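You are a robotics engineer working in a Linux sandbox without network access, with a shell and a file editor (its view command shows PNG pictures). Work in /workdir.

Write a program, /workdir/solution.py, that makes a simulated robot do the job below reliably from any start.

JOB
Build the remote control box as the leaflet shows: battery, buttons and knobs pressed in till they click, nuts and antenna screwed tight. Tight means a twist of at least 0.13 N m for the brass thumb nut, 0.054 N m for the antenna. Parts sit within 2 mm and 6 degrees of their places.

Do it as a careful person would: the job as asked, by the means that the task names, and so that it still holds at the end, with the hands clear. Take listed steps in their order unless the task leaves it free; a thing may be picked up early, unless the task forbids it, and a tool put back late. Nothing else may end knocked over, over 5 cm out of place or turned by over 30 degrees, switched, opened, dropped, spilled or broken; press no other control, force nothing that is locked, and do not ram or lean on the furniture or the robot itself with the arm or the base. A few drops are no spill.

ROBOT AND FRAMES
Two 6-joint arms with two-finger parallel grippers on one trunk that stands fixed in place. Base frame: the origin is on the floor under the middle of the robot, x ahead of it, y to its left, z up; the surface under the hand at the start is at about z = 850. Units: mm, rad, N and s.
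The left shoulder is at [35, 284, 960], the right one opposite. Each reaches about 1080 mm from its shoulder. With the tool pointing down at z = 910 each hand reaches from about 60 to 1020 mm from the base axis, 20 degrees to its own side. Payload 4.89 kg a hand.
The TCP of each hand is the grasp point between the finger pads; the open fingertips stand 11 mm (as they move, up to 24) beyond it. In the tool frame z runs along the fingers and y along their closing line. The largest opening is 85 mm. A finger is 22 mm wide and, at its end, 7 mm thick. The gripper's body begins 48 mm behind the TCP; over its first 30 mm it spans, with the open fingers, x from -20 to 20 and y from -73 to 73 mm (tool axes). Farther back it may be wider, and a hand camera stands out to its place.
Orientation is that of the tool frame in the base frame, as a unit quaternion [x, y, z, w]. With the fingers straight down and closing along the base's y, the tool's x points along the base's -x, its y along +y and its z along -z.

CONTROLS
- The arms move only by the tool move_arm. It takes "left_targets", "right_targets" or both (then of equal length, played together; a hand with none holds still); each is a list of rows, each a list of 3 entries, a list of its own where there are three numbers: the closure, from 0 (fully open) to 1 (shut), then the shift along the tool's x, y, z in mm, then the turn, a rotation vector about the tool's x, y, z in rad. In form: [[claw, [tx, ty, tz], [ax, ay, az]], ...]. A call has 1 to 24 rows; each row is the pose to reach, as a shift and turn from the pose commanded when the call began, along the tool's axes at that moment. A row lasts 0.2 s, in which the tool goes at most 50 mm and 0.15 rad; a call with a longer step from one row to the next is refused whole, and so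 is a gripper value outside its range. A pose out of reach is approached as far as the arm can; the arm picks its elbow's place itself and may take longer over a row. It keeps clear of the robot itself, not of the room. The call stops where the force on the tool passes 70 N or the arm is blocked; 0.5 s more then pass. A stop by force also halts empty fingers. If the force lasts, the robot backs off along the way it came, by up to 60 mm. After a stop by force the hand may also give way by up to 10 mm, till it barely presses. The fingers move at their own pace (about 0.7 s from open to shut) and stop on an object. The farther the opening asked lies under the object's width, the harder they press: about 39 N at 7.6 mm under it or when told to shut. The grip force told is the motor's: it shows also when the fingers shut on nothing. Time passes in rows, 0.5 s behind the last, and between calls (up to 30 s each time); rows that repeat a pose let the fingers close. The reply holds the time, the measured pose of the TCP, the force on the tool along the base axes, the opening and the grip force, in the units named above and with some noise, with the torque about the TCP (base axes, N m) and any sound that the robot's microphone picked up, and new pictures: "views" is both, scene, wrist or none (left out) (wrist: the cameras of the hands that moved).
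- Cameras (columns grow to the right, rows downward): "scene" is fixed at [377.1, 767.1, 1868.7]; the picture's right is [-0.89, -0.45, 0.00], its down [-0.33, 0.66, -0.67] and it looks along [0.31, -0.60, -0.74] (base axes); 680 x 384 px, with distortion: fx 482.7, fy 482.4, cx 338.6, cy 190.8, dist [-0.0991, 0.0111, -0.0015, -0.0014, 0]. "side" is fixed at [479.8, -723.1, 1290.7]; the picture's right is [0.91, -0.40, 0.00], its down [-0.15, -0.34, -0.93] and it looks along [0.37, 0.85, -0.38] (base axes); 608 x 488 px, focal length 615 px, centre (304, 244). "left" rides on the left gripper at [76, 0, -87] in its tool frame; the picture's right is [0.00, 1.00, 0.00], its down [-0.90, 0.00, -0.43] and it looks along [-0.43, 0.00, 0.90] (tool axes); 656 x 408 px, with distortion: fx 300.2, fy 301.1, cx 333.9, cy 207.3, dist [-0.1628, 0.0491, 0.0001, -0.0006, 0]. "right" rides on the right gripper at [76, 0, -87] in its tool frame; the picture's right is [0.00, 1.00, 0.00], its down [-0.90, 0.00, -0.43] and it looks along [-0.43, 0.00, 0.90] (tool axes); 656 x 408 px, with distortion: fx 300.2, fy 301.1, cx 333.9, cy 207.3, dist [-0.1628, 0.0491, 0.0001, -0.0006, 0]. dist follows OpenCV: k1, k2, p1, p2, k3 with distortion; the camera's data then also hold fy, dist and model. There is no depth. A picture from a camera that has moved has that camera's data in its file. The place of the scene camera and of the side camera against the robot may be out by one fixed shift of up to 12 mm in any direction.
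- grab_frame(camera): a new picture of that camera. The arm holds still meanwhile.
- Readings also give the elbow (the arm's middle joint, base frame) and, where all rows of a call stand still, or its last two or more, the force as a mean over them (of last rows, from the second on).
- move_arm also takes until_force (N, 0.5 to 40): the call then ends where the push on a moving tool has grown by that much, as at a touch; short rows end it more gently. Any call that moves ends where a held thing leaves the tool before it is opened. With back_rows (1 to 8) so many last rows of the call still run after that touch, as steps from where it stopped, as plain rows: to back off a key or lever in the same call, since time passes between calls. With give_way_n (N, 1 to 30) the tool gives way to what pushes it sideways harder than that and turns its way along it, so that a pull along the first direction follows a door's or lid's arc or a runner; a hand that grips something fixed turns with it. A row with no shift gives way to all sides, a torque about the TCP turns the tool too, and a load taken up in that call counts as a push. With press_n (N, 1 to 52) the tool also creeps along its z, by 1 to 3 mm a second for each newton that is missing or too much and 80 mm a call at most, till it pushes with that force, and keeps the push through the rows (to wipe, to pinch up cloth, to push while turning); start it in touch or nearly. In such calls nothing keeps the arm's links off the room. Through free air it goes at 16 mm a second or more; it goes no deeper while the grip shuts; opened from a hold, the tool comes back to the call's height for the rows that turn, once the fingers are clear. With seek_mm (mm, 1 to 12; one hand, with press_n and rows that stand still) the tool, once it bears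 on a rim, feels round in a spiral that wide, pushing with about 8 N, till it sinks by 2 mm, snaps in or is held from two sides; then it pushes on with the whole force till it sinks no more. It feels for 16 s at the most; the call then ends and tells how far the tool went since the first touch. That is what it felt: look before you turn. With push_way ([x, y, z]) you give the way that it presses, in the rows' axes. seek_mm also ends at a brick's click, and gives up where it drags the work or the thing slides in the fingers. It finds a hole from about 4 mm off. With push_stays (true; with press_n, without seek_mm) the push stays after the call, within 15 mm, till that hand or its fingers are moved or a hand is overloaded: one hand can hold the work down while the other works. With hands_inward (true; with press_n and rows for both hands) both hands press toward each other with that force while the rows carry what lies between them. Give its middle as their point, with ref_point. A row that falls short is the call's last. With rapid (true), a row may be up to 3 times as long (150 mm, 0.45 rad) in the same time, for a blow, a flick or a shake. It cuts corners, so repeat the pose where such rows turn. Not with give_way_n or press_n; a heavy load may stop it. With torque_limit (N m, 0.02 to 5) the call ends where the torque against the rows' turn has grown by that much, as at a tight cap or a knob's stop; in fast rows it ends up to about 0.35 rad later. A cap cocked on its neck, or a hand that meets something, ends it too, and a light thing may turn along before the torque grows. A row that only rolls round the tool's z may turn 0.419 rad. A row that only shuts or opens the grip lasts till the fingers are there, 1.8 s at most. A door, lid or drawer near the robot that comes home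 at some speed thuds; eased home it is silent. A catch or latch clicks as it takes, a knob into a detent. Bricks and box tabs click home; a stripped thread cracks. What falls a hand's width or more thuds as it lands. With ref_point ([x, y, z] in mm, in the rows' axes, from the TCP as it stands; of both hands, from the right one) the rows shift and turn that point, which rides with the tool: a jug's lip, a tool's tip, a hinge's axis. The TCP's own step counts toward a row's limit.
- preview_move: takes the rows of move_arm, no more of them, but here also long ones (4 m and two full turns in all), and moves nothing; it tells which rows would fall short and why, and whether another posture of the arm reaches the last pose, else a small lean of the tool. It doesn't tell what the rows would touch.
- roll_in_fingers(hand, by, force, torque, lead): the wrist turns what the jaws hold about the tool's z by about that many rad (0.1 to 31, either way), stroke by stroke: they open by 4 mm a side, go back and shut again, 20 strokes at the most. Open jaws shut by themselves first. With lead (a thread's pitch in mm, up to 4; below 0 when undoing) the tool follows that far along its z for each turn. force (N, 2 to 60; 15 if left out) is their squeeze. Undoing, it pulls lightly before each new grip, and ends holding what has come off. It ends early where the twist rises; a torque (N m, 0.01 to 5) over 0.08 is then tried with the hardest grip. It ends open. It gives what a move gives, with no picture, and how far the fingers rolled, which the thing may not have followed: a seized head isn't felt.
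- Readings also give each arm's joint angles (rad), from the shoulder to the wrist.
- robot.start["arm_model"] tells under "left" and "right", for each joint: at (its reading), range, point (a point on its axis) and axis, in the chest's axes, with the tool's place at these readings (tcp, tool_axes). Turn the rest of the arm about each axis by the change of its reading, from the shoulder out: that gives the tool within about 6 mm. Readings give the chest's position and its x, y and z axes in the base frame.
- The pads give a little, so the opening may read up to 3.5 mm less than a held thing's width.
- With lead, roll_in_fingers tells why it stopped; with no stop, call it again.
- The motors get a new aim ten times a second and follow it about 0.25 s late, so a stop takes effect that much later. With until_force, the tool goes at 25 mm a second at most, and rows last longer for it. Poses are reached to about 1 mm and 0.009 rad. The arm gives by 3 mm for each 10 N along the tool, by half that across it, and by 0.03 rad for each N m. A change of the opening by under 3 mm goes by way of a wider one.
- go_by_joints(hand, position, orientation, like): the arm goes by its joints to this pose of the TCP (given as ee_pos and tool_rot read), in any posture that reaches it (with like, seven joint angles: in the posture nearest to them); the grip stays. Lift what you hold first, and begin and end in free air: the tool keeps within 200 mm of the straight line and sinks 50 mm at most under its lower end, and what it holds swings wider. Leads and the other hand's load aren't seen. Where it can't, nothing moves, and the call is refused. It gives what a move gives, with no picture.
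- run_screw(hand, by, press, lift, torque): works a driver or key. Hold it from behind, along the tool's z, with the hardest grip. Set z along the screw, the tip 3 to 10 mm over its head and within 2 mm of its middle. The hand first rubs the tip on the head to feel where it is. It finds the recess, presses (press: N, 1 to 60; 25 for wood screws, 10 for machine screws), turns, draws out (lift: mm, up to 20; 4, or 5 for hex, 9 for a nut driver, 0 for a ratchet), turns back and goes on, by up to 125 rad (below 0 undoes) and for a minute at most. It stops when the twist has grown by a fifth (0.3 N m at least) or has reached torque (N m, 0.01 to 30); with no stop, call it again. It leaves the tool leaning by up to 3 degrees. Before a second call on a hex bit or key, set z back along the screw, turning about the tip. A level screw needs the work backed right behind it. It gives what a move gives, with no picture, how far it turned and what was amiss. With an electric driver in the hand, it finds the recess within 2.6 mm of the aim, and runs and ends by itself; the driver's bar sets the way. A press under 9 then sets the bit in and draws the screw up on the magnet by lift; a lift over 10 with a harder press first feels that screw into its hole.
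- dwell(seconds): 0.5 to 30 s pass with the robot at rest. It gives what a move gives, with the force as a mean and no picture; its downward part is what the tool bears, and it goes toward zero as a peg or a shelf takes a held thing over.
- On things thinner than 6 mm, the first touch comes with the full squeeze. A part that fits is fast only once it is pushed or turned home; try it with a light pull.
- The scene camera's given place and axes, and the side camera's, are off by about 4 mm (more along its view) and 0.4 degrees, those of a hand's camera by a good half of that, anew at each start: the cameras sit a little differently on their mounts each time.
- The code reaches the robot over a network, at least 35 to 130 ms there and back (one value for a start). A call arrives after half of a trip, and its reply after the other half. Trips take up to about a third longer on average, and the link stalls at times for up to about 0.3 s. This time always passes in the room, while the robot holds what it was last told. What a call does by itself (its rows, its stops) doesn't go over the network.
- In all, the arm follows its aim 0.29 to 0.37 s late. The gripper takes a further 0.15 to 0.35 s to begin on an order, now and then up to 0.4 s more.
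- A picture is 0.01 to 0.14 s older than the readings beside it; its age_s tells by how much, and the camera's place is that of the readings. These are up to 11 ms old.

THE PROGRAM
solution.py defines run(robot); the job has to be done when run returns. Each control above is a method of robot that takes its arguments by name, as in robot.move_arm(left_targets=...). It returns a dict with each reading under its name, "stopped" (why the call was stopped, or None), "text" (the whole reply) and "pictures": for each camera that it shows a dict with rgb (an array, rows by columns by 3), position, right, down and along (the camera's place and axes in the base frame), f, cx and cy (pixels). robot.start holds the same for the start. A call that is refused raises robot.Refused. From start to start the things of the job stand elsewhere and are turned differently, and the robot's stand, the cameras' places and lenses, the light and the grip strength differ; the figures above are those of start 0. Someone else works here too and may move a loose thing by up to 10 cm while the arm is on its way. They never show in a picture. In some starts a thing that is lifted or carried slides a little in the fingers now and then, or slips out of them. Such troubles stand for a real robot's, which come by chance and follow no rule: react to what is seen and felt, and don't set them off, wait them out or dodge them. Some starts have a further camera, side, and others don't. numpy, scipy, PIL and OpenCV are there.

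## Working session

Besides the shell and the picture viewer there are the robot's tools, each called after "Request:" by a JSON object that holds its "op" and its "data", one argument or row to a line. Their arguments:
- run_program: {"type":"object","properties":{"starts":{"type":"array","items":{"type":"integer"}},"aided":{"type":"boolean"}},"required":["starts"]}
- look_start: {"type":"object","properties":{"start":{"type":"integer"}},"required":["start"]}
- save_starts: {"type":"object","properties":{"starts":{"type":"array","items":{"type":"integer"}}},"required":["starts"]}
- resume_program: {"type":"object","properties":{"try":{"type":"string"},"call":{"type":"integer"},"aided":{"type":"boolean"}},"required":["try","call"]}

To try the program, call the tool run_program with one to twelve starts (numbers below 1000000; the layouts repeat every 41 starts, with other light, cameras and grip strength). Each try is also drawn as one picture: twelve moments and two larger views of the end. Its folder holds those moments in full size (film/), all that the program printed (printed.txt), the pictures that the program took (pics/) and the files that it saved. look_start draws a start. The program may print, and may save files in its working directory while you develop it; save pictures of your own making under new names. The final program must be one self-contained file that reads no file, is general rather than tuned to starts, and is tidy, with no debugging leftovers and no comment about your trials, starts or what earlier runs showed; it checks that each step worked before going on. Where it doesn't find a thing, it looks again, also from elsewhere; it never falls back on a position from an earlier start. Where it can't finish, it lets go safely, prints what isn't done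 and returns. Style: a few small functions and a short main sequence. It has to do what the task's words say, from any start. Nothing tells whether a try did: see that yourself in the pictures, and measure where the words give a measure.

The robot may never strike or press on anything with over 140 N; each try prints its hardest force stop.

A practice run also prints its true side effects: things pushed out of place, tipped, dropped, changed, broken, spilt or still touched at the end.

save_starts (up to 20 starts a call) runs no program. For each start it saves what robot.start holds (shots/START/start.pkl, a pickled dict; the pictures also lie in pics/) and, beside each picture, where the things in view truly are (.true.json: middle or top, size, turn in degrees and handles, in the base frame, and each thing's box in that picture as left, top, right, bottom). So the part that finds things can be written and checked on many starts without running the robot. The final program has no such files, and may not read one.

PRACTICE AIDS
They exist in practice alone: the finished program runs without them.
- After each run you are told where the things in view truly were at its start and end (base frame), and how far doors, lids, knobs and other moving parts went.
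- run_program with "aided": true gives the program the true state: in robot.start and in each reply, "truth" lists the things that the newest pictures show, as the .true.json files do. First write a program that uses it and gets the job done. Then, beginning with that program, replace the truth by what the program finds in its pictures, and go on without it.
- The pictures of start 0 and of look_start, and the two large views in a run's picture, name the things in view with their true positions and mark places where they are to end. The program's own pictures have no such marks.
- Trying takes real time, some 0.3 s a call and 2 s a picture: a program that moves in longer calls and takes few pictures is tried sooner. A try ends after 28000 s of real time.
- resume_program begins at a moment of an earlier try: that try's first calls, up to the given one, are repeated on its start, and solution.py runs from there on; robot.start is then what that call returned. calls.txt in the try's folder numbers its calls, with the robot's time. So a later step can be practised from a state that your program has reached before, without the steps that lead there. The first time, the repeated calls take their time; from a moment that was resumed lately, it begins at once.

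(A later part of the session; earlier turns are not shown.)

```bash
cd /workdir && wc -l src/*.py && cat src/f_plan.py
```

```text
  105 src/a_geometry.py
   94 src/b_shapes.py
  195 src/c_vision.py
  261 src/d_motion.py
  270 src/e_bench.py
  166 src/f_plan.py
  313 src/g_steps.py
 1404 total


# ---------------------------------------------------------------- choosing grasps

# A grip: a frame on the part whose y axis is the closing line, the part's width there, and how far the fingertips
# reach beyond the frame's origin.
Grip = namedtuple('Grip', 'frame width depth', defaults=[6])
# grips: the first is the one for the seat, the others serve to turn a part over; lands: how high over its seat a part
# meets it; freed: how high over its seat the hand lets go; twist: the torque that tells a tight thread; squeeze: the
# opening asked for while turning; rights: the tilt from which it falls back upright.
Spec = namedtuple('Spec', 'grips lands freed twist squeeze rights', defaults=[0, None, 0, 22])
SPECS = {'battery': Spec([Grip(shift(2, 0, 16), 26), Grip(shift(z=8.6), 26, 2.5), Grip(shift(z=8.6) @ tip(90), 17, 2.5),
                          Grip(shift(z=8.6) @ spin(90), 48, 2.5)], lands=8),
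         'panel': Spec([Grip(shift(2, -6, 24), 6, 8)], lands=8),
         'nut': Spec([Grip(shift(z=8.5), 20), Grip(shift(z=4), 20), Grip(shift(z=6) @ tip(90), 12)], lands=4.5, twist=0.14),
         'knob': Spec([Grip(shift(z=11), 20), Grip(shift(z=5), 20), Grip(shift(z=8) @ tip(90), 16, 4)], lands=11.5),
         'antenna': Spec([Grip(shift(z=11), 15)], lands=6, twist=0.07, squeeze=9, rights=5),
         **{colour + ' button': Spec([Grip(shift(z=21.3), 28), Grip(shift(z=7), 24), Grip(shift(z=13.7) @ tip(90), 27.5, 4)],
                                     lands=20, freed=14, rights=16) for colour in RINGS}}
SPIN_STEP = 5
SPINS = spin(-np.arange(0, 360, SPIN_STEP))
TIGHTNESS_COSTS = np.array([np.inf, 25, 6, 0])
DETOUR_COST = 45

# hold: the tool's pose on the part; pick and put: the tool's poses at both ends. Costs are roughly in seconds.
Plan = namedtuple('Plan', 'cost arm hold width pick opening put', defaults=[None] * 6)
NO_PLAN = Plan(np.inf)


def holds(kind, for_seat):
    """The ways to hold a part, as tool poses on it, with their widths and costs."""
    if kind == 'panel':
        ways = grid(range(-40, 41, 5), [90, 270], range(-40, 41, 5), [0], [0])
    else:
        ways = grid([0], [0] if is_round(kind) else [0, 180], range(-65, 66, 5) if for_seat else range(-180, 180, 5), [0, -6, 6], [0, 2.5])
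    rock, side, lean, across, short = ways.T
    grips = SPECS[kind].grips[:1 if for_seat else None]
    poses = [grip.frame @ pitch(rock) @ spin(side) @ pitch(lean) @ DOWN @ shift(z=grip.depth - tip_length(grip.width))
             @ nudge(np.column_stack([-across, 0 * across, -short, np.zeros((len(ways), 3))])) for grip in grips]
    return np.vstack(poses), np.repeat([grip.width for grip in grips], len(ways)), np.tile(np.abs(across) / 3 + 1.2 * short, len(grips))


def effort(arm, poses, rise=20):
    """The cost of tool poses as far as the arm's reach and posture go."""
    lean = np.degrees(np.arccos(np.clip(-poses[..., 2, 2], -1, 1)))
    costs, poses, lean, down = np.full(lean.shape, np.inf), poses[lean < 66], lean[lean < 66], lean < 66
    across = np.maximum(0, -arm.side * poses[:, 1, 3] - 50)
    costs[down] = np.where(arm.reaches(poses) & arm.reaches(raised(poses, rise)), 0.3 * lean + np.abs(arm.roll(poses)) / 80 + across / 20, np.inf)
    return costs


def with_clearance(arm, poses, costs, opening):
    """The costs, raised where the hand comes near to something."""
    costs, possible = costs.copy(), np.isfinite(costs)
    if possible.any():
        costs[possible] += TIGHTNESS_COSTS[(arm.room.headroom(arm, poses[possible], opening) > 0).sum(0)]
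    return costs


def free_runs(possible):
    """For each spin, how many degrees it may go on clockwise and how many back."""
    return [SPIN_STEP * np.cumprod([np.roll(possible, -way * step) for step in range(1, len(possible))], axis=0).sum(0) for way in (1, -1)]


def stroke_costs(costs, turns):
    """Add what the strokes cost when a thread is begun at each spin; they keep away from tight spots."""
    options = []
    for slack in (8, 30):
        possible = costs < costs.min() + slack
        ahead, behind = free_runs(possible)
        strokes = 360 * turns / np.maximum(ahead + behind, 1)
        options.append(np.where(possible & (ahead >= 40), costs + slack + 4 * strokes + 400 / np.maximum(ahead, 1), np.inf))
    return np.min(options, axis=0)


def best_plan(arm, part, goals, goal_costs=0, box=None):
    """The cheapest way for this arm to take the part to one of the goals, which are on the box if it is given."""
    spec, (ways, widths, costs) = SPECS[part.kind], holds(part.kind, bool(box))
    starts = part.pose @ SPINS if is_round(part.kind) else part.pose[None]
    picks, puts = starts @ ways[:, None], goals @ ways[:, None]
    pick_costs = effort(arm, picks) + 40 * np.abs(picks[..., 2, 1]) * is_round(part.kind)
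    put_costs = effort(arm, puts, 10 + (spec.lands - spec.freed if box else 10)) + goal_costs
    if box:
        put_costs += distance(apply(puts, [[76, 0, -87]])[..., 0, :2], box.point()[:2]) / 30
    costs += 6 * arm.is_parked()
    bounds, best = costs + pick_costs.min(1) + put_costs.min(1), NO_PLAN
    for k in np.argsort(bounds):
        if bounds[k] >= best.cost:
            break
        putting = with_clearance(arm, puts[k], put_costs[k], widths[k] + 6)
        if box and spec.twist and np.isfinite(putting.min()):
            putting = stroke_costs(putting, spec.lands)
        put = puts[k][putting.argmin()]
        for room, extra in ((14, 0), (7, 5), (4.5, 20)):
            if costs[k] + pick_costs[k].min() + putting.min() + extra < best.cost:
                picking = with_clearance(arm, picks[k], pick_costs[k], widths[k] + room)
                pick = picks[k][(picking + np.abs(arm.roll(picks[k]) - arm.roll(put)) / 50).argmin()]
                best = cheapest([best, Plan(costs[k] + picking.min() + putting.min() + extra, arm, ways[k], widths[k], pick, widths[k] + room, put)])
    return best


def cheapest(plans):
    return min(plans, key=lambda plan: plan.cost)


def free_spot(bench, kind):
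    """A free place on the table that both arms reach."""
    reach = 100 if kind == 'panel' else 50
    spots = np.array([bench.box.point(x, y) for x, y in sorted(grid(range(-200, 301, 20), [-190, -220, -250]).tolist(),
                                                                key=lambda spot: distance(spot, (80, -190)))])
    around = np.vstack([lathe((radius, 0)) for radius in np.linspace(0, reach, 5)])
    return spots[bench.room.above(spots[:, None] + around, 20).min(1).round().argmax()]


def table_plan(bench, arm, part):
    """Plan a move to a free spot: so that the part stands or falls upright if that can be done, else onto its side
    with its top toward the arm, else upside down."""
    spot, rights = free_spot(bench, part.kind), SPECS[part.kind].rights
    options = [(turned, 0, 0) for turned in SPINS[::3]]
    if part.kind != 'panel' and not is_standing(part):
        tilts = [(share * rights, 20 * share) for share in (0.1, 0.5, 1)] + [(87, 100), (87 + rights / 2, 120), (180, 250)]
        for (tilt, cost), side, way, turned in itertools.product(tilts, (1, -1), (pitch, tip), SPINS[::6]):
            turned = turned @ way(side * tilt)
            options.append((turned, 2, cost + 25 * (tilt > 80) * (1 - turned[:3, 2] @ unit(arm.base - spot))))
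    goals = np.array([raised(bench.rested(part.kind, turned, spot).pose, drop) for turned, drop, _ in options])
    return best_plan(arm, part, goals, np.array([cost for _, _, cost in options]))


def seat_plan(bench, part, seat):
    goal = bench.box.pose @ shift(*seat) @ shift(z=SPECS[part.kind].freed)
    goals = goal @ SPINS if is_round(part.kind) else goal[None]
    return cheapest(best_plan(arm, part, goals, box=bench.box) for arm in (bench.right, bench.left))


def next_move(bench, part, seat):
    """Plan the part's next move. Returns the plan and whether it leads to the seat."""
    bench.refresh(without=part)
    direct = seat_plan(bench, part, seat) if is_standing(part) or part.kind == 'panel' else NO_PLAN
    if direct.cost < DETOUR_COST:
        return direct, True
    first = cheapest(table_plan(bench, arm, part) for arm in (bench.right, bench.left))
    if direct is NO_PLAN:
        return first, False
    if first.cost + DETOUR_COST < direct.cost:
        then = seat_plan(bench, part.at(first.put @ np.linalg.inv(first.hold)), seat)
        if first.cost + then.cost + DETOUR_COST < direct.cost:
            return first, False
    return direct, True


def pressing_plan(arm, point):
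    """Plan to press on a point with the tips of the shut fingers."""
    ways = [pitch(lean) @ DOWN @ spin(roll) @ shift(*np.sign(lean) * np.array(edge), -tip_length(0))
            for roll, edge in ((0, (10.5, 0)), (90, (0, -6))) for lean in range(-45, 46, 5)]
    poses = (shift(*point) @ SPINS[:, None] @ ways).reshape(-1, 4, 4)
    costs = effort(arm, poses, 25) + distance(rotation_of(np.linalg.inv(arm.aim) @ poses), 0) / 10 + 100 * np.abs(poses[:, 2, 1])
    costs = with_clearance(arm, poses, costs, 0)
    return Plan(costs.min(), arm, put=poses[costs.argmin()])


def dragging_plan(bench, part):
    """Plan to draw a part toward more open ground with a fingertip on its top. Returns the plan and the way."""
    ways, around, corners = lathe((25, 0)), np.vstack([lathe((radius, 0)) for radius in (5, 15, 25, 35)]), part.corners
    crowding = np.clip(-bench.room.above(part.middle + np.array([0.5, 1])[:, None, None, None] * ways[:, None] + around, 1), 0, 40)
    top = np.append(corners[:, :2].mean(0), corners[:, 2].max())
    return cheapest(pressing_plan(arm, top) for arm in (bench.right, bench.left)), ways[crowding.mean((0, 2)).argmin()]
```

```bash
cd /workdir && cat src/g_*.py
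```

```text
# ---------------------------------------------------------------- handling the parts

def pick(bench, plan, part, views):
    """Shut the fingers on the part, after a last look from right over it."""
    arm = bench.use(plan.arm)
    bench.refresh()
    arm.opening = plan.opening
    arm.travel(arm.backed(plan.pick, max(35, part.corners[:, 2].max() + 35 - plan.pick[2, 3])))
    arm.grip(plan.opening)
    view = arm.look()
    seen = fit(part, [view] + [old for old in views if old.camera is view.camera], [2, 2, 2 * (not is_standing(part)), 0, 0, 0], (5, 3, 2))
    if support(seen, [view]) < 0.15 or distance(seen.point(), part.point()) > 4:
        raise Trouble(f'the {part.kind} is not where it was')
    grasp = shift(*seen.point() - part.point()) @ plan.pick
    if not (arm.feel(arm.backed(grasp, 8), 6, step=5) and arm.feel(grasp, 6, step=3)) and arm.pose[2, 3] - grasp[2, 3] > 2:
        raise Trouble(f'the fingers met something on the way to the {part.kind}')
    arm.grip(0)
    if not -4 < arm.gap - plan.width < 4.5:
        raise Trouble(f'the fingers did not get the {part.kind}')
    x, _, z = place_of(np.linalg.inv(arm.pose) @ grasp)
    arm.held, arm.width, arm.source, arm.clicked = part.at(shift(x, 0, z) @ np.linalg.inv(plan.hold)), plan.width, grasp, False
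    bench.loose.remove(part)
    bench.refresh()


def is_fast(arm):
    """Whether the held part resists a light pull. The tool stays raised if it does not."""
    before = arm.aim
    arm.play([raised(before, 4)] * 7)
    fast = arm.force[2] < -1.5
    if fast:
        arm.play([raised(before, 1)])
    return fast


def let_go(arm, room=6):
    """Open and draw back over the part. Returns the part where it was left."""
    part, arm.held = arm.held.at(arm.pose @ arm.held.pose), None
    arm.grip(arm.width + room)
    arm.move(arm.backed(arm.aim, max(15, part.corners[:, 2].max() + 36 - arm.aim[2, 3])))
    return part


def put_down(bench, arm, put):
    arm.travel(raised(put, 20))
    arm.feel(raised(put, 6), 4, step=5)
    arm.feel(raised(put, -4), 3)
    bench.loose.append(let_go(arm, room=8))
    bench.refresh()


def drag_out(bench, part):
    """Draw a part out of a place where the fingers cannot get round it."""
    plan, way = dragging_plan(bench, part)
    bench.refresh()
    if plan.cost == np.inf:
        raise Trouble(f'the {part.kind} cannot be reached where it lies')
    arm = bench.use(plan.arm)
    arm.grip(0)
    arm.travel(arm.backed(plan.put, 18))
    arm.feel(arm.backed(plan.put, -6), 3)
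    arm.feel(shift(*way - UP) @ arm.aim, 7, step=3)
    arm.move(arm.backed(arm.aim, 25))
    part.pose = shift(*0.8 * way) @ part.pose


def fetch(bench, kind, seat):
    """Bring a part of this kind over its seat, by way of the table if need be.
    Returns the arm that holds it, and whether it turned out to be fast in its seat already."""
    for _ in range(8):
        part, views = locate(bench, kind)
        plan, direct = next_move(bench, part, seat)
        if plan is NO_PLAN:
            drag_out(bench, part)
            continue
        arm, at_box = plan.arm, bench.is_at_box(part.middle) and kind != 'panel'
        pick(bench, plan, part, views)
        if at_box and is_fast(arm):
            if distance(bench.local(part.point())[:2], seat[:2]) < 4:
                return arm, True
            let_go(arm)
            raise Trouble(f'what looked like a {kind} is fast on the box')
        arm.move(arm.lifted(arm.aim, arm.aim[2, 3] + 15))
        if direct:
            arm.travel(raised(plan.put, SPECS[kind].lands - SPECS[kind].freed + 8))
            return arm, False
        put_down(bench, arm, plan.put)
    raise Trouble(f'the {kind} does not come to stand')


def line_up(bench, arm, seat):
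    """Measure the held part and the box in one picture. Returns the tool pose that has the part in its seat."""
    view, held = arm.look(), arm.held.at(arm.pose @ arm.held.pose)
    part = fit(held, [view], [3, 1.5, 0, 0, 0, 0] if is_round(held.kind) else [3, 1.5, 1, 1, 8, 2], (12, 8, 5, 3, 2, 2))
    if support(part, [view]) < 0.2:
        part = held
    view.hide(part.corners, margin=7)
    box = fit(bench.box, [view], [2, 2, 0.7, 0, 0, 0.7])
    if held.kind == 'panel' or support(box, [view]) < 0.25:
        box = bench.box
    sight, deeper = part.middle - place_of(view.pose), box.point()[2] - TABLE
    bench.box = box.at(raised(box.pose, -deeper))
    seen, goal = shift(*sight * deeper / sight[2]) @ part.pose, box.pose @ shift(*seat)
    off_aim = shift(*place_of(np.linalg.inv(arm.aim) @ arm.pose))
    return (shift(*place_of(goal) - place_of(seen)) if is_round(held.kind) else goal @ np.linalg.inv(seen)) @ arm.aim @ off_aim


def note_slide(arm, higher):
    """The part touched with the tool this much higher than expected, so it sits that much lower in the fingers."""
    arm.held = arm.held.at(shift(*-higher * arm.pose[2, :3]) @ arm.held.pose)


def insert(bench, arm, seat):
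    """Lower the held part into its seat and let go of it."""
    spec = SPECS[arm.held.kind]
    for attempt in range(4):
        home = line_up(bench, arm, seat)
        arm.move(raised(home, spec.lands + 3))
        if arm.feel(raised(home, spec.lands - 5), 8) or arm.pose[2, 3] - home[2, 3] < spec.lands - 3:
            break
        higher = arm.pose[2, 3] - home[2, 3] - spec.lands
        if higher > 1.5:
            note_slide(arm, higher)
        else:
            arm.play([arm.aim] * 2, press_n=10, seek_mm=3 + attempt, push_way=(-arm.aim[2, :3]).tolist())
            if arm.pose[2, 3] - home[2, 3] < spec.lands - 3:
                break
        arm.move(raised(home, spec.lands + max(higher, 0) + 6))
    else:
        raise Trouble(f'the {arm.held.kind} does not go in')
    depth = spec.freed or -6
    arm.feel(raised(arm.aim, min(0, home[2, 3] + depth - arm.aim[2, 3])), 6 if arm.held.kind == 'panel' else 16)
    let_go(arm)


def press_home(bench, arm, kind, seat):
    """Press on the part with shut fingers until it clicks."""
    for force in (15, 25, 40):
        if arm.clicked:
            return
        if arm.opening:
            pose = pressing_plan(arm, bench.box.point(*seat) + UP * Thing(kind, np.eye(4)).corners[:, 2].max()).put
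            arm.grip(0)
            arm.travel(raised(pose, 18))
        arm.feel(raised(pose, -force / 2 - 3), force, step=2)
        arm.move(raised(pose, 18))
    if not arm.clicked:
        raise Trouble(f'the {kind} did not click home')


def check_panel(bench, arm, seat):
    views = arm.look_at(bench.box.point(*seat), 120, (-45, 45))
    panel = fit(Thing('panel', bench.box.pose @ shift(*seat)), views, [3, 3, 3, 2, 2, 2])
    if support(panel, views) < BELIEVABLE or distance(bench.local(panel.point()), seat) > 2.5 or tilt_of(panel.pose) > 1.2:
        bench.loose.append(panel)
        raise Trouble('the panel does not sit on the case')
    bench.box = Thing('closed case', bench.box.pose).joined('panel', seat)
    bench.box = fit(bench.box, views, [2, 2, 0, 0, 0, 1], calibrate=True)


# ---------------------------------------------------------------- screwing

def held_point(arm):
    return place_of(arm.aim @ arm.held.pose)


def stroke_range(bench, arm, seat):
    """How far the tool can turn clockwise and back about the held part's axis, all the way down to its seat."""
    spec, foot = SPECS[arm.held.kind], held_point(arm)
    poses = shift(*foot[:2], bench.box.point(*seat)[2] + 2) @ SPINS @ shift(*-foot) @ arm.aim
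    costs = with_clearance(arm, poses, effort(arm, poses, spec.lands), arm.width + 6)
    for limit in (max(costs.min() + 8, costs[0]), np.inf):
        ahead, behind = [runs[0] for runs in free_runs(np.isfinite(costs) & (costs <= limit))]
        if ahead + behind >= 120:
            break
    if ahead + behind < 20:
        raise Trouble(f'there is no room to turn the {arm.held.kind}')
    return ahead, behind


def stroke(arm, opening, angle, drift=0 * UP, **options):
    """Set the opening, then turn the tool clockwise about the held part's axis while it drifts along.
    Returns whether the twist ended the stroke."""
    foot, arm.opening = held_point(arm), opening
    shares = np.linspace(0, 1, 2 + int(abs(angle) / (20 if tilt_of(arm.aim) < 6 else 12)))
    poses = [shift(*foot + share * drift) @ spin(-share * angle) @ shift(*-foot) @ arm.aim for share in shares]
    if not arm.play(poses, rapid=True, **options) and 'torque' not in (arm.stopped or ''):
        raise Trouble(f'the {arm.name} arm was stopped: {arm.stopped or "out of reach"}')
    return bool(arm.stopped)


def start_thread(bench, arm, seat):
    """Set the held part on its thread and turn it until it holds against a light pull."""
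    spec, (ahead, behind) = SPECS[arm.held.kind], stroke_range(bench, arm, seat)
    if ahead < 120:
        stroke(arm, 0, -min(behind, 120 - ahead))
    misses = [0, 0, 1.2, -1.2, 2.4, -2.4]
    for _ in range(14):
        home = shift(*misses[0] * np.cross(arm.aim[:3, 1], UP)) @ line_up(bench, arm, seat)
        arm.move(raised(home, spec.lands + 2))
        arm.feel(raised(home, spec.lands - 5), 3, step=1)
        higher = arm.pose[2, 3] - home[2, 3] - spec.lands
        if abs(higher) > 1.3:
            note_slide(arm, higher)
        elif distance(arm.pose[:2, 3], home[:2, 3]) < 1.1:
            arm.held = arm.held.at(shift(*(bench.box.point(*seat) - place_of(home @ arm.held.pose)) * [1, 1, 0] @ home[:3, :3]) @ arm.held.pose)
            angle = min(150, stroke_range(bench, arm, seat)[0])
            arm.play([raised(home, spec.lands + higher - 1.5)])
            stroke(arm, 0, angle, -UP * angle / 360)
            if is_fast(arm):
                return
            stroke(arm, 0, -angle)
            misses.append(misses.pop(0))
        arm.move(raised(home, spec.lands + max(higher, 0) + 6))
    raise Trouble(f'the {arm.held.kind} does not take the thread')


def tighten(bench, arm, seat):
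    """Screw the held part down, stroke by stroke, until its twist has ended two strokes running."""
    spec, axis, lowest = SPECS[arm.held.kind], held_point(arm), bench.box.point(*seat)[2]
    stops = turned = 0
    while turned < 360 * (spec.lands + 4):
        ahead, behind = stroke_range(bench, arm, seat)
        behind = min(behind, 50) if stops else behind
        axis = axis + np.clip(arm.force / 10, -0.5, 0.5)
        stroke(arm, arm.width + 6, -behind, (axis - held_point(arm)) * [1, 1, 0])
        sink = min((ahead + behind) / 360, held_point(arm)[2] - lowest)
        stops = stops + 1 if stroke(arm, spec.squeeze, ahead + behind, -sink * UP, torque_limit=spec.twist) else 0
        turned += max(ahead + behind, 30)
        if arm.gap < arm.width - 4:
            break
        if stops >= 2 and held_point(arm)[2] < lowest + 2:
            return
    raise Trouble(f'the {arm.held.kind} did not screw down')


# ---------------------------------------------------------------- the job

STEPS = [('battery', (40, -7.8, CASE_FLOOR)), ('panel', (0, 0, PANEL_FACE)), *[('nut', (*at, PANEL_FACE)) for at in STUDS[::-1]],
         *[(colour + ' button', (*at, PANEL_FACE - 20)) for colour, at in RINGS.items()],
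         *[('knob', (*at, PANEL_FACE + 3)) for at in SHAFTS], ('antenna', (*POST, PANEL_FACE + 2))]


def install(bench, kind, seat):
    """Take a part of this kind to its seat and make it fast there."""
    if kind == 'panel' or bench.disturbed:
        measure_box(bench, bench.left if kind == 'panel' else bench.right, (-45, 45))
    arm, fast = fetch(bench, kind, seat)
    if SPECS[kind].twist:
        if not fast:
            start_thread(bench, arm, seat)
        try:
            tighten(bench, arm, seat)
        finally:
            if arm.held:
                let_go(arm)
    elif fast:
        let_go(arm)
    else:
        insert(bench, arm, seat)
        if kind != 'panel':
            press_home(bench, arm, kind, seat)
    if kind == 'panel':
        check_panel(bench, arm, seat)
    else:
        bench.box = bench.box.joined(kind, seat)
    bench.seats.append(seat)
    bench.disturbed = False
    bench.refresh()


def recover(bench):
    """Put back what a hand still holds, and get both hands up and empty."""
    bench.disturbed = True
    for arm in (bench.left, bench.right):
        if arm.held and arm.gap > arm.width - 4 and not is_fast(arm):
            arm.move(arm.lifted(arm.aim, arm.aim[2, 3] + 15))
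            put_down(bench, arm, arm.source)
        arm.held = None
        if arm.aim[2, 3] < TABLE + 130:
            arm.grip(max(arm.opening, arm.gap + 6))
            arm.move(arm.backed(arm.aim, 50))


def withdraw(bench):
    for arm in (bench.left, bench.right):
        arm.park()


def persist(bench, action, *arguments):
    """Try an action a few times. Returns whether it worked."""
    for _ in range(7):
        try:
            action(bench, *arguments)
            return True
        except (Trouble, bench.robot.Refused) as trouble:
            print('trouble:', trouble)
            try:
                recover(bench)
            except (Trouble, bench.robot.Refused) as trouble:
                print('trouble in getting clear:', trouble)
    return False


def run(robot):
    bench, steps = Bench(robot), list(STEPS)
    if persist(bench, find_things):
        while steps and persist(bench, install, *steps[0]):
            steps.pop(0)
    persist(bench, withdraw)
    print('not done: ' + ', '.join(kind for kind, _ in steps) if steps else 'the box is built')
```

```bash
cd /workdir && cat src/a_geometry.py src/b_shapes.py src/c_vision.py
```

```text
"""Build the remote control box: battery, panel, thumb nuts, buttons, knobs and antenna.

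Lengths are in mm and angles in degrees. A pose is a 4 x 4 matrix in the robot's base frame.
Things are modelled as convex pieces; the same models serve to find them in the pictures and to
keep the hands clear of them.
"""
import copy
import itertools
import re
from collections import namedtuple

import cv2
import numpy as np
from scipy import ndimage
from scipy.linalg import block_diag
from scipy.spatial import ConvexHull
from scipy.spatial.transform import Rotation

TABLE = 850.0
UP = np.array([0.0, 0.0, 1.0])


class Trouble(Exception):
    """A step did not work."""


# ---------------------------------------------------------------- geometry

def shift(x=0.0, y=0.0, z=0.0):
    pose = np.eye(4)
    pose[:3, 3] = x, y, z
    return pose


def turn(vector):
    """Pose (or poses) turned by a rotation vector (or vectors)."""
    vector = np.asarray(vector, float)
    pose = np.tile(np.eye(4), vector.shape[:-1] + (1, 1))
    pose[..., :3, :3] = Rotation.from_rotvec(vector, degrees=True).as_matrix()
    return pose


def nudge(change):
    """Pose (or poses) from a shift followed by a rotation vector."""
    pose = turn(np.asarray(change)[..., 3:6])
    pose[..., :3, 3] = np.asarray(change)[..., :3]
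    return pose


def spin(angle):
    return turn(np.multiply.outer(angle, UP))


def pitch(angle):
    return turn(np.multiply.outer(angle, [0, 1, 0]))


def tip(angle):
    return turn(np.multiply.outer(angle, [1, 0, 0]))


def apply(pose, points):
    return np.asarray(points, float) @ np.swapaxes(pose[..., :3, :3], -1, -2) + pose[..., None, :3, 3]


def place_of(pose):
    return pose[..., :3, 3]


def tilt_of(pose):
    """How far the z axis leans from the vertical, up or down."""
    return np.degrees(np.arccos(np.clip(np.abs(pose[..., 2, 2]), 0, 1)))


def rotation_of(pose):
    return Rotation.from_matrix(pose[..., :3, :3]).as_rotvec(degrees=True)


def raised(pose, height):
    return shift(z=height) @ pose


def unit(vector):
    return vector / np.linalg.norm(vector, axis=-1, keepdims=True)


def distance(a, b):
    return np.linalg.norm(np.subtract(a, b), axis=-1)


def grid(*ranges):
    return np.array(list(itertools.product(*ranges)), float)


def lathe(*profile, at=(0, 0)):
    """Corners of a round piece; the profile is a list of (radius, height)."""
    angles = np.linspace(0, 2 * np.pi, 24, endpoint=False)
    return np.array([(at[0] + r * np.cos(a), at[1] + r * np.sin(a), z) for r, z in profile for a in angles])


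def disc(radius):
    return cv2.getStructuringElement(cv2.MORPH_ELLIPSE, (2 * radius + 1,) * 2)


DOWN = pitch(180)


# ---------------------------------------------------------------- shapes

class Piece:
    """A convex piece of a thing, with the colour that sets it off (None: no outline to look for).
    A piece without thickness is a mark on a face."""

    def __init__(self, colour, corners):
        self.colour, self.corners = colour, corners
        self.solid = np.ptp(corners[:, 2]) > 0
        self.planes = np.unique(ConvexHull(corners).equations.round(5), axis=0) if self.solid else None

    def crossing(self, origin, ways):
        """Where lines enter and leave the piece; they miss it where the first is not the smaller."""
        rate = ways @ self.planes[:, :3].T + 1e-9
        at = -(origin @ self.planes[:, :3].T + self.planes[:, 3]) / rate
        return np.where(rate < 0, at, -np.inf).max(-1), np.where(rate > 0, at, np.inf).min(-1)


RINGS = {'yellow': (-26, 6), 'blue': (-26, -32), 'green': (-62, 6), 'red': (-62, -32)}
SHAFTS = [(51, 6), (30, -32), (72, -32)]
STUDS = [(-82, 43), (82, 43)]
POST = (36, 43)
BOARD_TOP, CASE_FLOOR, PANEL_FACE = 9, 12, 58
LEAFLET = shift(0, 101, 0) @ turn([58, 0, 0])

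# A shape's origin is the middle of its foot. The panel's is the middle of its face, the leaflet's is the
# middle of its face's lower edge, and those of the case, the board and the furniture lie on the table.
SHAPES = {kind: [Piece(*piece) for piece in pieces] for kind, pieces in {
    **{colour + ' button': [(colour, lathe((10.1, 0), (11.6, 1.5), (12, 20))), (colour, lathe((13.3, 20), (13.9, 21.2), (12.8, 23))),
                            (colour, lathe((10.4, 23), (10.4, 26), (7, 27.5)))] for colour in RINGS},
    'nut': [('yellow', lathe((9.2, 3.6), (9.7, 4.3), (9.8, 11.3), (9.4, 11.9))), ('any', lathe((6, 0), (6, 3.6))),
            ('any', lathe((9.6, 12))), ('any', lathe((2.4, 12)))],
    'knob': [('dark', lathe((9.9, 0), (9.9, 14), (9.2, 15.7))), ('light', lathe((7.8, 15.8)))],
    'antenna': [('yellow', lathe((6.6, 0), (7.3, 1), (7.3, 15.6))), ('black', lathe((6.7, 15.6), (5.2, 17.5))),
                ('black', lathe((5.2, 17.5), (3.8, 62), (2, 65)))],
    'battery': [('red', grid([-21, -9], [-13, 13], [0, 17.1])), ('red', grid([-21, -9], [-13, 13], [17.2])),
                ('any', grid([-9, 24.2], [-13, 13], [0, 17.1]))],
    'panel': [('navy', grid([-95, 95], [-58, 58], [-3, 0])),
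              *[(colour, lathe((16.5, 0.1), at=at)) for colour, at in RINGS.items()],
              *[('not ' + colour, lathe((14.3, 0.1), at=at)) for colour, at in RINGS.items()],
              ('light', grid([-65, -7], [38.8, 45.2], [0.1])), ('light', grid([40.3, 61.7], [-13.2, -8.8], [0.1])),
              ('light', grid([20.4, 39.6], [-52.2, -47.2], [0.1])), ('light', grid([61.3, 82.7], [-52, -47], [0.1])),
              *[('dark', lathe((2.8, 0.1), at=at)) for at in STUDS],
              (None, grid([-1, 5], [-39, 27], [0, 27])), (None, lathe((6, 0), (3, 8), at=POST)),
              *[(None, lathe((6, 0), (3, 14.5), at=at)) for at in SHAFTS], (None, grid([20, 82], [-42, 16], [-12, -3]))],
    'case': [('green', grid([-80, -14.3], [-44, 26], [13, 14.5])), ('red', grid([7.7, 13.8], [-21.4, 4.8], [12, 27.3])),
             ('dark', grid([13.1, 66.6], [-23.6, 8.3], [11.5, 19])),
             *[piece for x, y in (([-95, 95], [-58, -55]), ([-95, 95], [55, 58]), ([-95, -92], [-58, 58]), ([92, 95], [-58, 58]))
               for piece in ((None, grid(x, y, [9, 53.9])), ('light', grid(x, y, [54])))],
             *[(None, grid([x - 10, x + 10], [y - 10, y + 12], [12, 54])) for x, y in STUDS],
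             *[(None, lathe((2.5, 54), (2.5, 63), at=at)) for at in STUDS],
             (None, grid([-92, 92], [-55, 55], [9, 12]))],
    'closed case': [(None, grid([-93, 93], [-56, 56], [9, 54])), *[(None, lathe((2.5, 54), (2.5, 63), at=at)) for at in STUDS]],
    'board': [('greenish', grid([-312, 312], [-92, 92], [0, BOARD_TOP])),
              *[(None, grid([x - 5.5, x + 5.5], [-55.5, 55.5], [BOARD_TOP, 22.5])) for x in (-296, -200.5, -120.5)]],
    'leaflet': [('dark', grid([78.5, 190], [16, 83], [0.1])),
                (None, np.vstack([grid([-211, 211], [0, 313], [0]), grid([-211, 211], [105], [-168])]))],
    'furniture': [(None, grid([-265, 265], [320, 500], [0, 355])), (None, grid([-900, 900], [465, 600], [0, 900])),
                  (None, grid([-500, -355], [-70, 50], [0, 65]))],
}.items()}


class Thing:
    """A shape at a pose."""

    def __init__(self, kind, pose, pieces=None):
        self.kind, self.pose, self.pieces = kind, pose, pieces or SHAPES[kind]

    def at(self, pose):
        return Thing(self.kind, pose, self.pieces)

    def joined(self, kind, seat):
        """This thing with a part in its seat."""
        return Thing(self.kind, self.pose, self.pieces + [Piece(piece.colour, piece.corners + seat) for piece in SHAPES[kind]])

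    def point(self, x=0, y=0, z=0):
        return place_of(self.pose @ shift(x, y, z))

    @property
    def corners(self):
        return apply(self.pose, np.vstack([piece.corners for piece in self.pieces]))

    @property
    def middle(self):
        """The middle of the pieces in the thing's main colour."""
        return self.point(*np.vstack([piece.corners for piece in self.pieces if piece.colour == self.pieces[0].colour]).mean(0))

    def hides(self, points, eye):
        back = np.linalg.inv(self.pose)
        eye, points = apply(back, [eye]), apply(back, points)
        spans = [piece.crossing(eye, points - eye) for piece in self.pieces if piece.solid]
        return np.any([(enter < leave) & (enter < 1) & (leave > 0) for enter, leave in spans], axis=0)


# ---------------------------------------------------------------- seeing

def strength(colour, rgb):
    """How strongly each pixel shows a colour: hues run from 0 to 1, shades are logarithms."""
    if colour.startswith('not '):
        return -strength(colour[4:], rgb)
    r, g, b = np.moveaxis(np.log(rgb + 3), -1, 0)
    light = np.log(rgb.sum(-1) + 9)
    if colour in ('light', 'dark', 'black', 'any'):
        return {'light': light, 'dark': -light, 'black': 3 * (r - g) - light, 'any': 0 * light}[colour]
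    terms = {'red': [1.5 * (r - g - 0.5)], 'green': [2 * (g - r - 0.35), 2 * (g - b - 0.35)], 'blue': [2 * (b - g - 0.35)],
             'yellow': [1.5 * (g - b - 0.4), 4 * (0.65 - r + g), 4 * (r - g + 0.15)],
             'navy': [2 * (b - r)], 'greenish': [6 * (g - r), 6 * (g - b)]}[colour]
    return np.clip(np.min(terms, axis=0), 0, 1)


class Camera:
    """What is known of how a camera sits off its given place: a shift and a turn, and their information matrix."""

    def __init__(self):
        self.offset = np.zeros(6)
        self.information = np.diag(1 / np.repeat([2.0, 0.2], 3) ** 2)


class View:
    """A picture with its camera."""

    def __init__(self, picture, arm=None):
        self.camera = arm.camera if arm else Camera()
        self.given = shift(*picture['position'])
        self.given[:3, :3] = Rotation.from_matrix(np.column_stack([picture[k] for k in ('right', 'down', 'along')])).as_matrix()
        self.focal = np.array([picture['f'], picture.get('fy', picture['f'])])
        self.middle = np.array([picture['cx'], picture['cy']])
        self.distortion = picture.get('dist', np.zeros(5))
        rgb = cv2.GaussianBlur(picture['rgb'].astype(np.float32), (0, 0), 0.7)
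        pixels = rgb[::4, ::4].reshape(-1, 3) + 1
        grey = pixels[(np.ptp(pixels, axis=1) < 0.3 * pixels.max(1)) & (pixels.max(1) < 245) & (pixels.sum(1) > np.median(pixels.sum(1)))]
        white = np.median(grey / grey.mean(1, keepdims=True), axis=0) if len(grey) else np.ones(3)
        self.rgb = (rgb / white).astype(np.float32)
        self.free = np.zeros(rgb.shape[:2], np.uint8)
        self.free[3:-3, 3:-3] = 1
        if arm:
            self.hide_hand(arm.pose, arm.gap)

    def hide_hand(self, tool, gap):
        tip, half = tip_length(gap) + 1.5, gap / 2
        for side in ([1, 1, 1], [1, -1, 1]):
            finger = np.vstack([grid([-12, 12], [half - 1, half + 10], [tip]), grid([-12, 12], [half - 1, half + 16], [tip - 40])])
            link = np.vstack([grid([-15, 15], [half - 1, half + 33], [tip - 36]), grid([-21, 21], [0, 75], [-50])])
            for piece in (finger, link):
                self.hide(apply(tool, piece * side))

    def hide(self, corners, margin=1):
        outline = cv2.convexHull(np.rint(self.project(corners)).astype(np.int32))
        cv2.polylines(cv2.fillConvexPoly(self.free, outline, 0), [outline], True, 0, margin)

    @property
    def pose(self):
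        return self.given @ nudge(self.camera.offset)

    def project(self, points, pose=None):
        local = apply(np.linalg.inv(self.pose if pose is None else pose), points)
        x, y = np.moveaxis(local[..., :2] / np.maximum(local[..., 2:], 1), -1, 0)
        k1, k2, p1, p2, k3 = self.distortion
        r = np.minimum(x * x + y * y, 3)
        bulge = 1 + r * (k1 + r * (k2 + r * k3))
        bent = np.stack([x * bulge + 2 * p1 * x * y + p2 * (r + 2 * x * x), y * bulge + p1 * (r + 2 * y * y) + 2 * p2 * x * y], -1)
        return bent * self.focal + self.middle

    def sees(self, pixels):
        return ndimage.map_coordinates(self.free, [pixels[..., 1], pixels[..., 0]], order=0) > 0

    def sample(self, pixels):
        if not pixels.size:
            return np.zeros((*pixels.shape[:2], 3))
        return cv2.remap(self.rgb, pixels.astype(np.float32), None, cv2.INTER_LINEAR, borderMode=cv2.BORDER_REPLICATE)


def outline(thing, view):
    """Yield for each coloured piece the points of its visible outline, and points just outside these."""
    eye = place_of(np.linalg.inv(thing.pose) @ view.pose)
    for piece in thing.pieces:
        if piece.colour is None or not (piece.solid or unit(eye - piece.corners[0])[2] > 0.2):
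            continue
        local = apply(np.linalg.inv(view.pose) @ thing.pose, piece.corners)
        order = cv2.convexHull((local[:, :2] / local[:, 2:]).astype(np.float32), returnPoints=False).ravel()
        loop = piece.corners[np.append(order, order[0])]
        run = np.append(0, np.cumsum(distance(loop[1:], loop[:-1])))
        count = int(np.clip(run[-1] / 2.5, 12, 90))
        at = (np.arange(count) + 0.5) * run[-1] / count
        edge = np.searchsorted(run, at) - 1
        tangents = unit(loop[edge + 1] - loop[edge])
        points = loop[edge] + tangents * (at - run[edge])[:, None]
        outside = points + 0.6 * unit(np.cross(tangents, points - eye))
        shown = np.ones(count, bool)
        for other in thing.pieces:
            if other.solid and other is not piece:
                enter, leave = other.crossing(eye, outside - eye)
                shown &= (enter >= leave) | ((enter > 0.992) & (other.colour != piece.colour or piece.colour == 'any'))
        yield piece.colour, points[shown], outside[shown]


def find_edges(thing, view, reach):
    """Look for the thing's outline within so many pixels: a sharp change with the right colour on the inside.
    Returns its points, their normals in the picture, the pixels where it was found, how clear and how far off."""
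    found = [np.zeros((0, 9))]
    offsets = np.arange(-reach - 2, reach + 2.1, 0.5)
    for colour, points, outside in outline(thing, view):
        pixels, beyond = view.project(apply(thing.pose, np.stack([points, outside])))
        normals = unit(beyond - pixels)
        rgb = view.sample(pixels[:, None] + normals[:, None] * offsets[:, None])
        shade = strength(colour, rgb)
        gate = np.clip(3 * (shade[:, :-8] - shade[:, 8:]), 0, 1) if colour != 'any' else 0.8
        sharp = distance(np.log(rgb[:, 2:-6] + 4), np.log(rgb[:, 6:-2] + 4))
        steps, slopes = gate * np.tanh(2.5 * sharp), distance(rgb[:, 3:-5], rgb[:, 5:-3])
        rows, best = np.arange(len(steps)), (steps * np.exp(-(offsets[4:-4] / reach) ** 2 / 4)).argmax(1)
        slopes *= np.abs(np.arange(steps.shape[1]) - best[:, None]) < 5
        near = np.maximum(slopes - 0.7 * slopes.max(1, keepdims=True), 0)
        miss = (near * offsets[4:-4]).sum(1) / (near.sum(1) + 1e-9)
        rows = np.column_stack([points, normals, pixels + normals * miss[:, None], steps[rows, best], miss])
        found.append(rows[view.sees(pixels)])
    found = np.vstack(found)
    return found[:, :3], found[:, 3:5], found[:, 5:7], found[:, 7], found[:, 8]


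def fit(thing, views, freedom, reaches=(8, 5, 3, 2, 2), calibrate=False, frame=None):
    """Move a thing until its outline lies on the edges in the views. `freedom` says how far its pose may be off
    along and about the axes of the frame (its own if none is given). With `calibrate` the camera is refined too."""
    frame = thing.pose if frame is None else frame
    camera, change, inner = views[0].camera, np.zeros(12), np.linalg.inv(frame) @ thing.pose
    prior = block_diag(np.diag(1 / np.maximum(freedom, 1e-3) ** 2), camera.information)
    size, offset = 12 if calibrate else 6, camera.offset.copy()
    for reach in reaches:
        information, pull = prior[:size, :size].copy(), -(prior @ change)[:size]
        trials = change + np.vstack([np.zeros(12), 0.01 * np.eye(12)[:size]])
        poses = frame @ nudge(trials) @ inner
        for view in views:
            points, normals, pixels, clear, miss = find_edges(thing.at(poses[0]), view, reach)
            cameras = view.given @ nudge(offset + trials[:, 6:]) if calibrate else view.pose
            errors = ((view.project(apply(poses, points), cameras) - pixels) * normals).sum(-1)
            slopes = (errors[1:] - errors[0]) / 0.01
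            weights = clear ** 2 / (1 + (3 * miss / reach) ** 2)
            information += slopes * weights @ slopes.T
            pull -= slopes * weights @ errors[0]
        change[:size] += np.linalg.solve(information, pull)
        if calibrate:
            camera.offset = offset + change[6:]
    if calibrate:
        camera.information = np.linalg.inv(np.linalg.inv(information)[6:, 6:])
    return thing.at(frame @ nudge(change) @ inner)


def support(thing, views):
    """The share of the thing's outline that the views bear out; a short outline counts for less."""
    clear, miss = np.hstack([find_edges(thing, view, 3)[3:] for view in views])
    return float((clear * np.exp(-(miss / 1.5) ** 2)).sum() / (len(clear) + 12))


class Mosaic:
    """Views redrawn as seen from above. The area is given by a pose and half its sides. `floor` lifts its
    points to the surface of interest; what lies behind the `hidden` things is left out."""

    def __init__(self, views, centre, sides, cell, floor=None, hidden=()):
        self.centre, self.cell = centre, cell
        self.x, self.y = np.meshgrid(*[np.arange(-side, side, cell) for side in sides])
        points = apply(centre, np.stack([self.x, self.y, 0 * self.x], -1))
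        if floor:
            points[..., 2] = floor(points)
        self.layers = []
        for view in views:
            pixels = view.project(points)
            shown = np.ones(points[::4, ::4].shape[:2], np.uint8)
            for thing in hidden:
                shown[thing.hides(points[::4, ::4], place_of(view.pose))] = 0
            shown = cv2.resize(cv2.erode(shown, None), self.x.shape[::-1], interpolation=cv2.INTER_NEAREST)
            self.layers.append((view.sample(pixels), view.sees(pixels) * shown.astype(np.float32)))

    def search(self, kind, colour, yaws=(0,), rim=6, least=0.15):
        """Poses where the shape's pieces of this colour stand out against a rim around them, the best first."""
        corners = np.vstack([piece.corners for piece in SHAPES[kind] if piece.colour == colour])
        count = sum(seen for _, seen in self.layers)
        image = sum(strength(colour, rgb) * seen for rgb, seen in self.layers) / np.maximum(count, 1)
        half, scores = int((distance(corners[:, :2], 0).max() + rim) / self.cell) + 1, []
        for yaw in yaws:
            inside = np.zeros((2 * half + 1,) * 2, np.float32)
            cv2.fillConvexPoly(inside, cv2.convexHull(np.rint(apply(spin(yaw), corners)[:, :2] / self.cell + half).astype(np.int32)), 1)
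            around = cv2.dilate(inside, disc(round(rim / self.cell))) - inside
            sums, seen = [np.array([cv2.filter2D(layer, -1, mask / mask.sum(), borderType=cv2.BORDER_CONSTANT) for mask in (inside, around)])
                          for layer in (image, np.minimum(count, 1))]
            scores.append(np.subtract(*(sums / (seen + 1e-3))) * np.clip(2 * seen.min(0) - 0.5, 0, 1))
        score, which = np.max(scores, 0), np.argmax(scores, 0)
        peaks = zip(*np.nonzero((score == ndimage.maximum_filter(score, int(16 / self.cell))) & (score > least)))
        return [self.centre @ shift(self.x[p], self.y[p]) @ spin(yaws[which[p]]) for p in sorted(peaks, key=lambda p: -score[p])]
```

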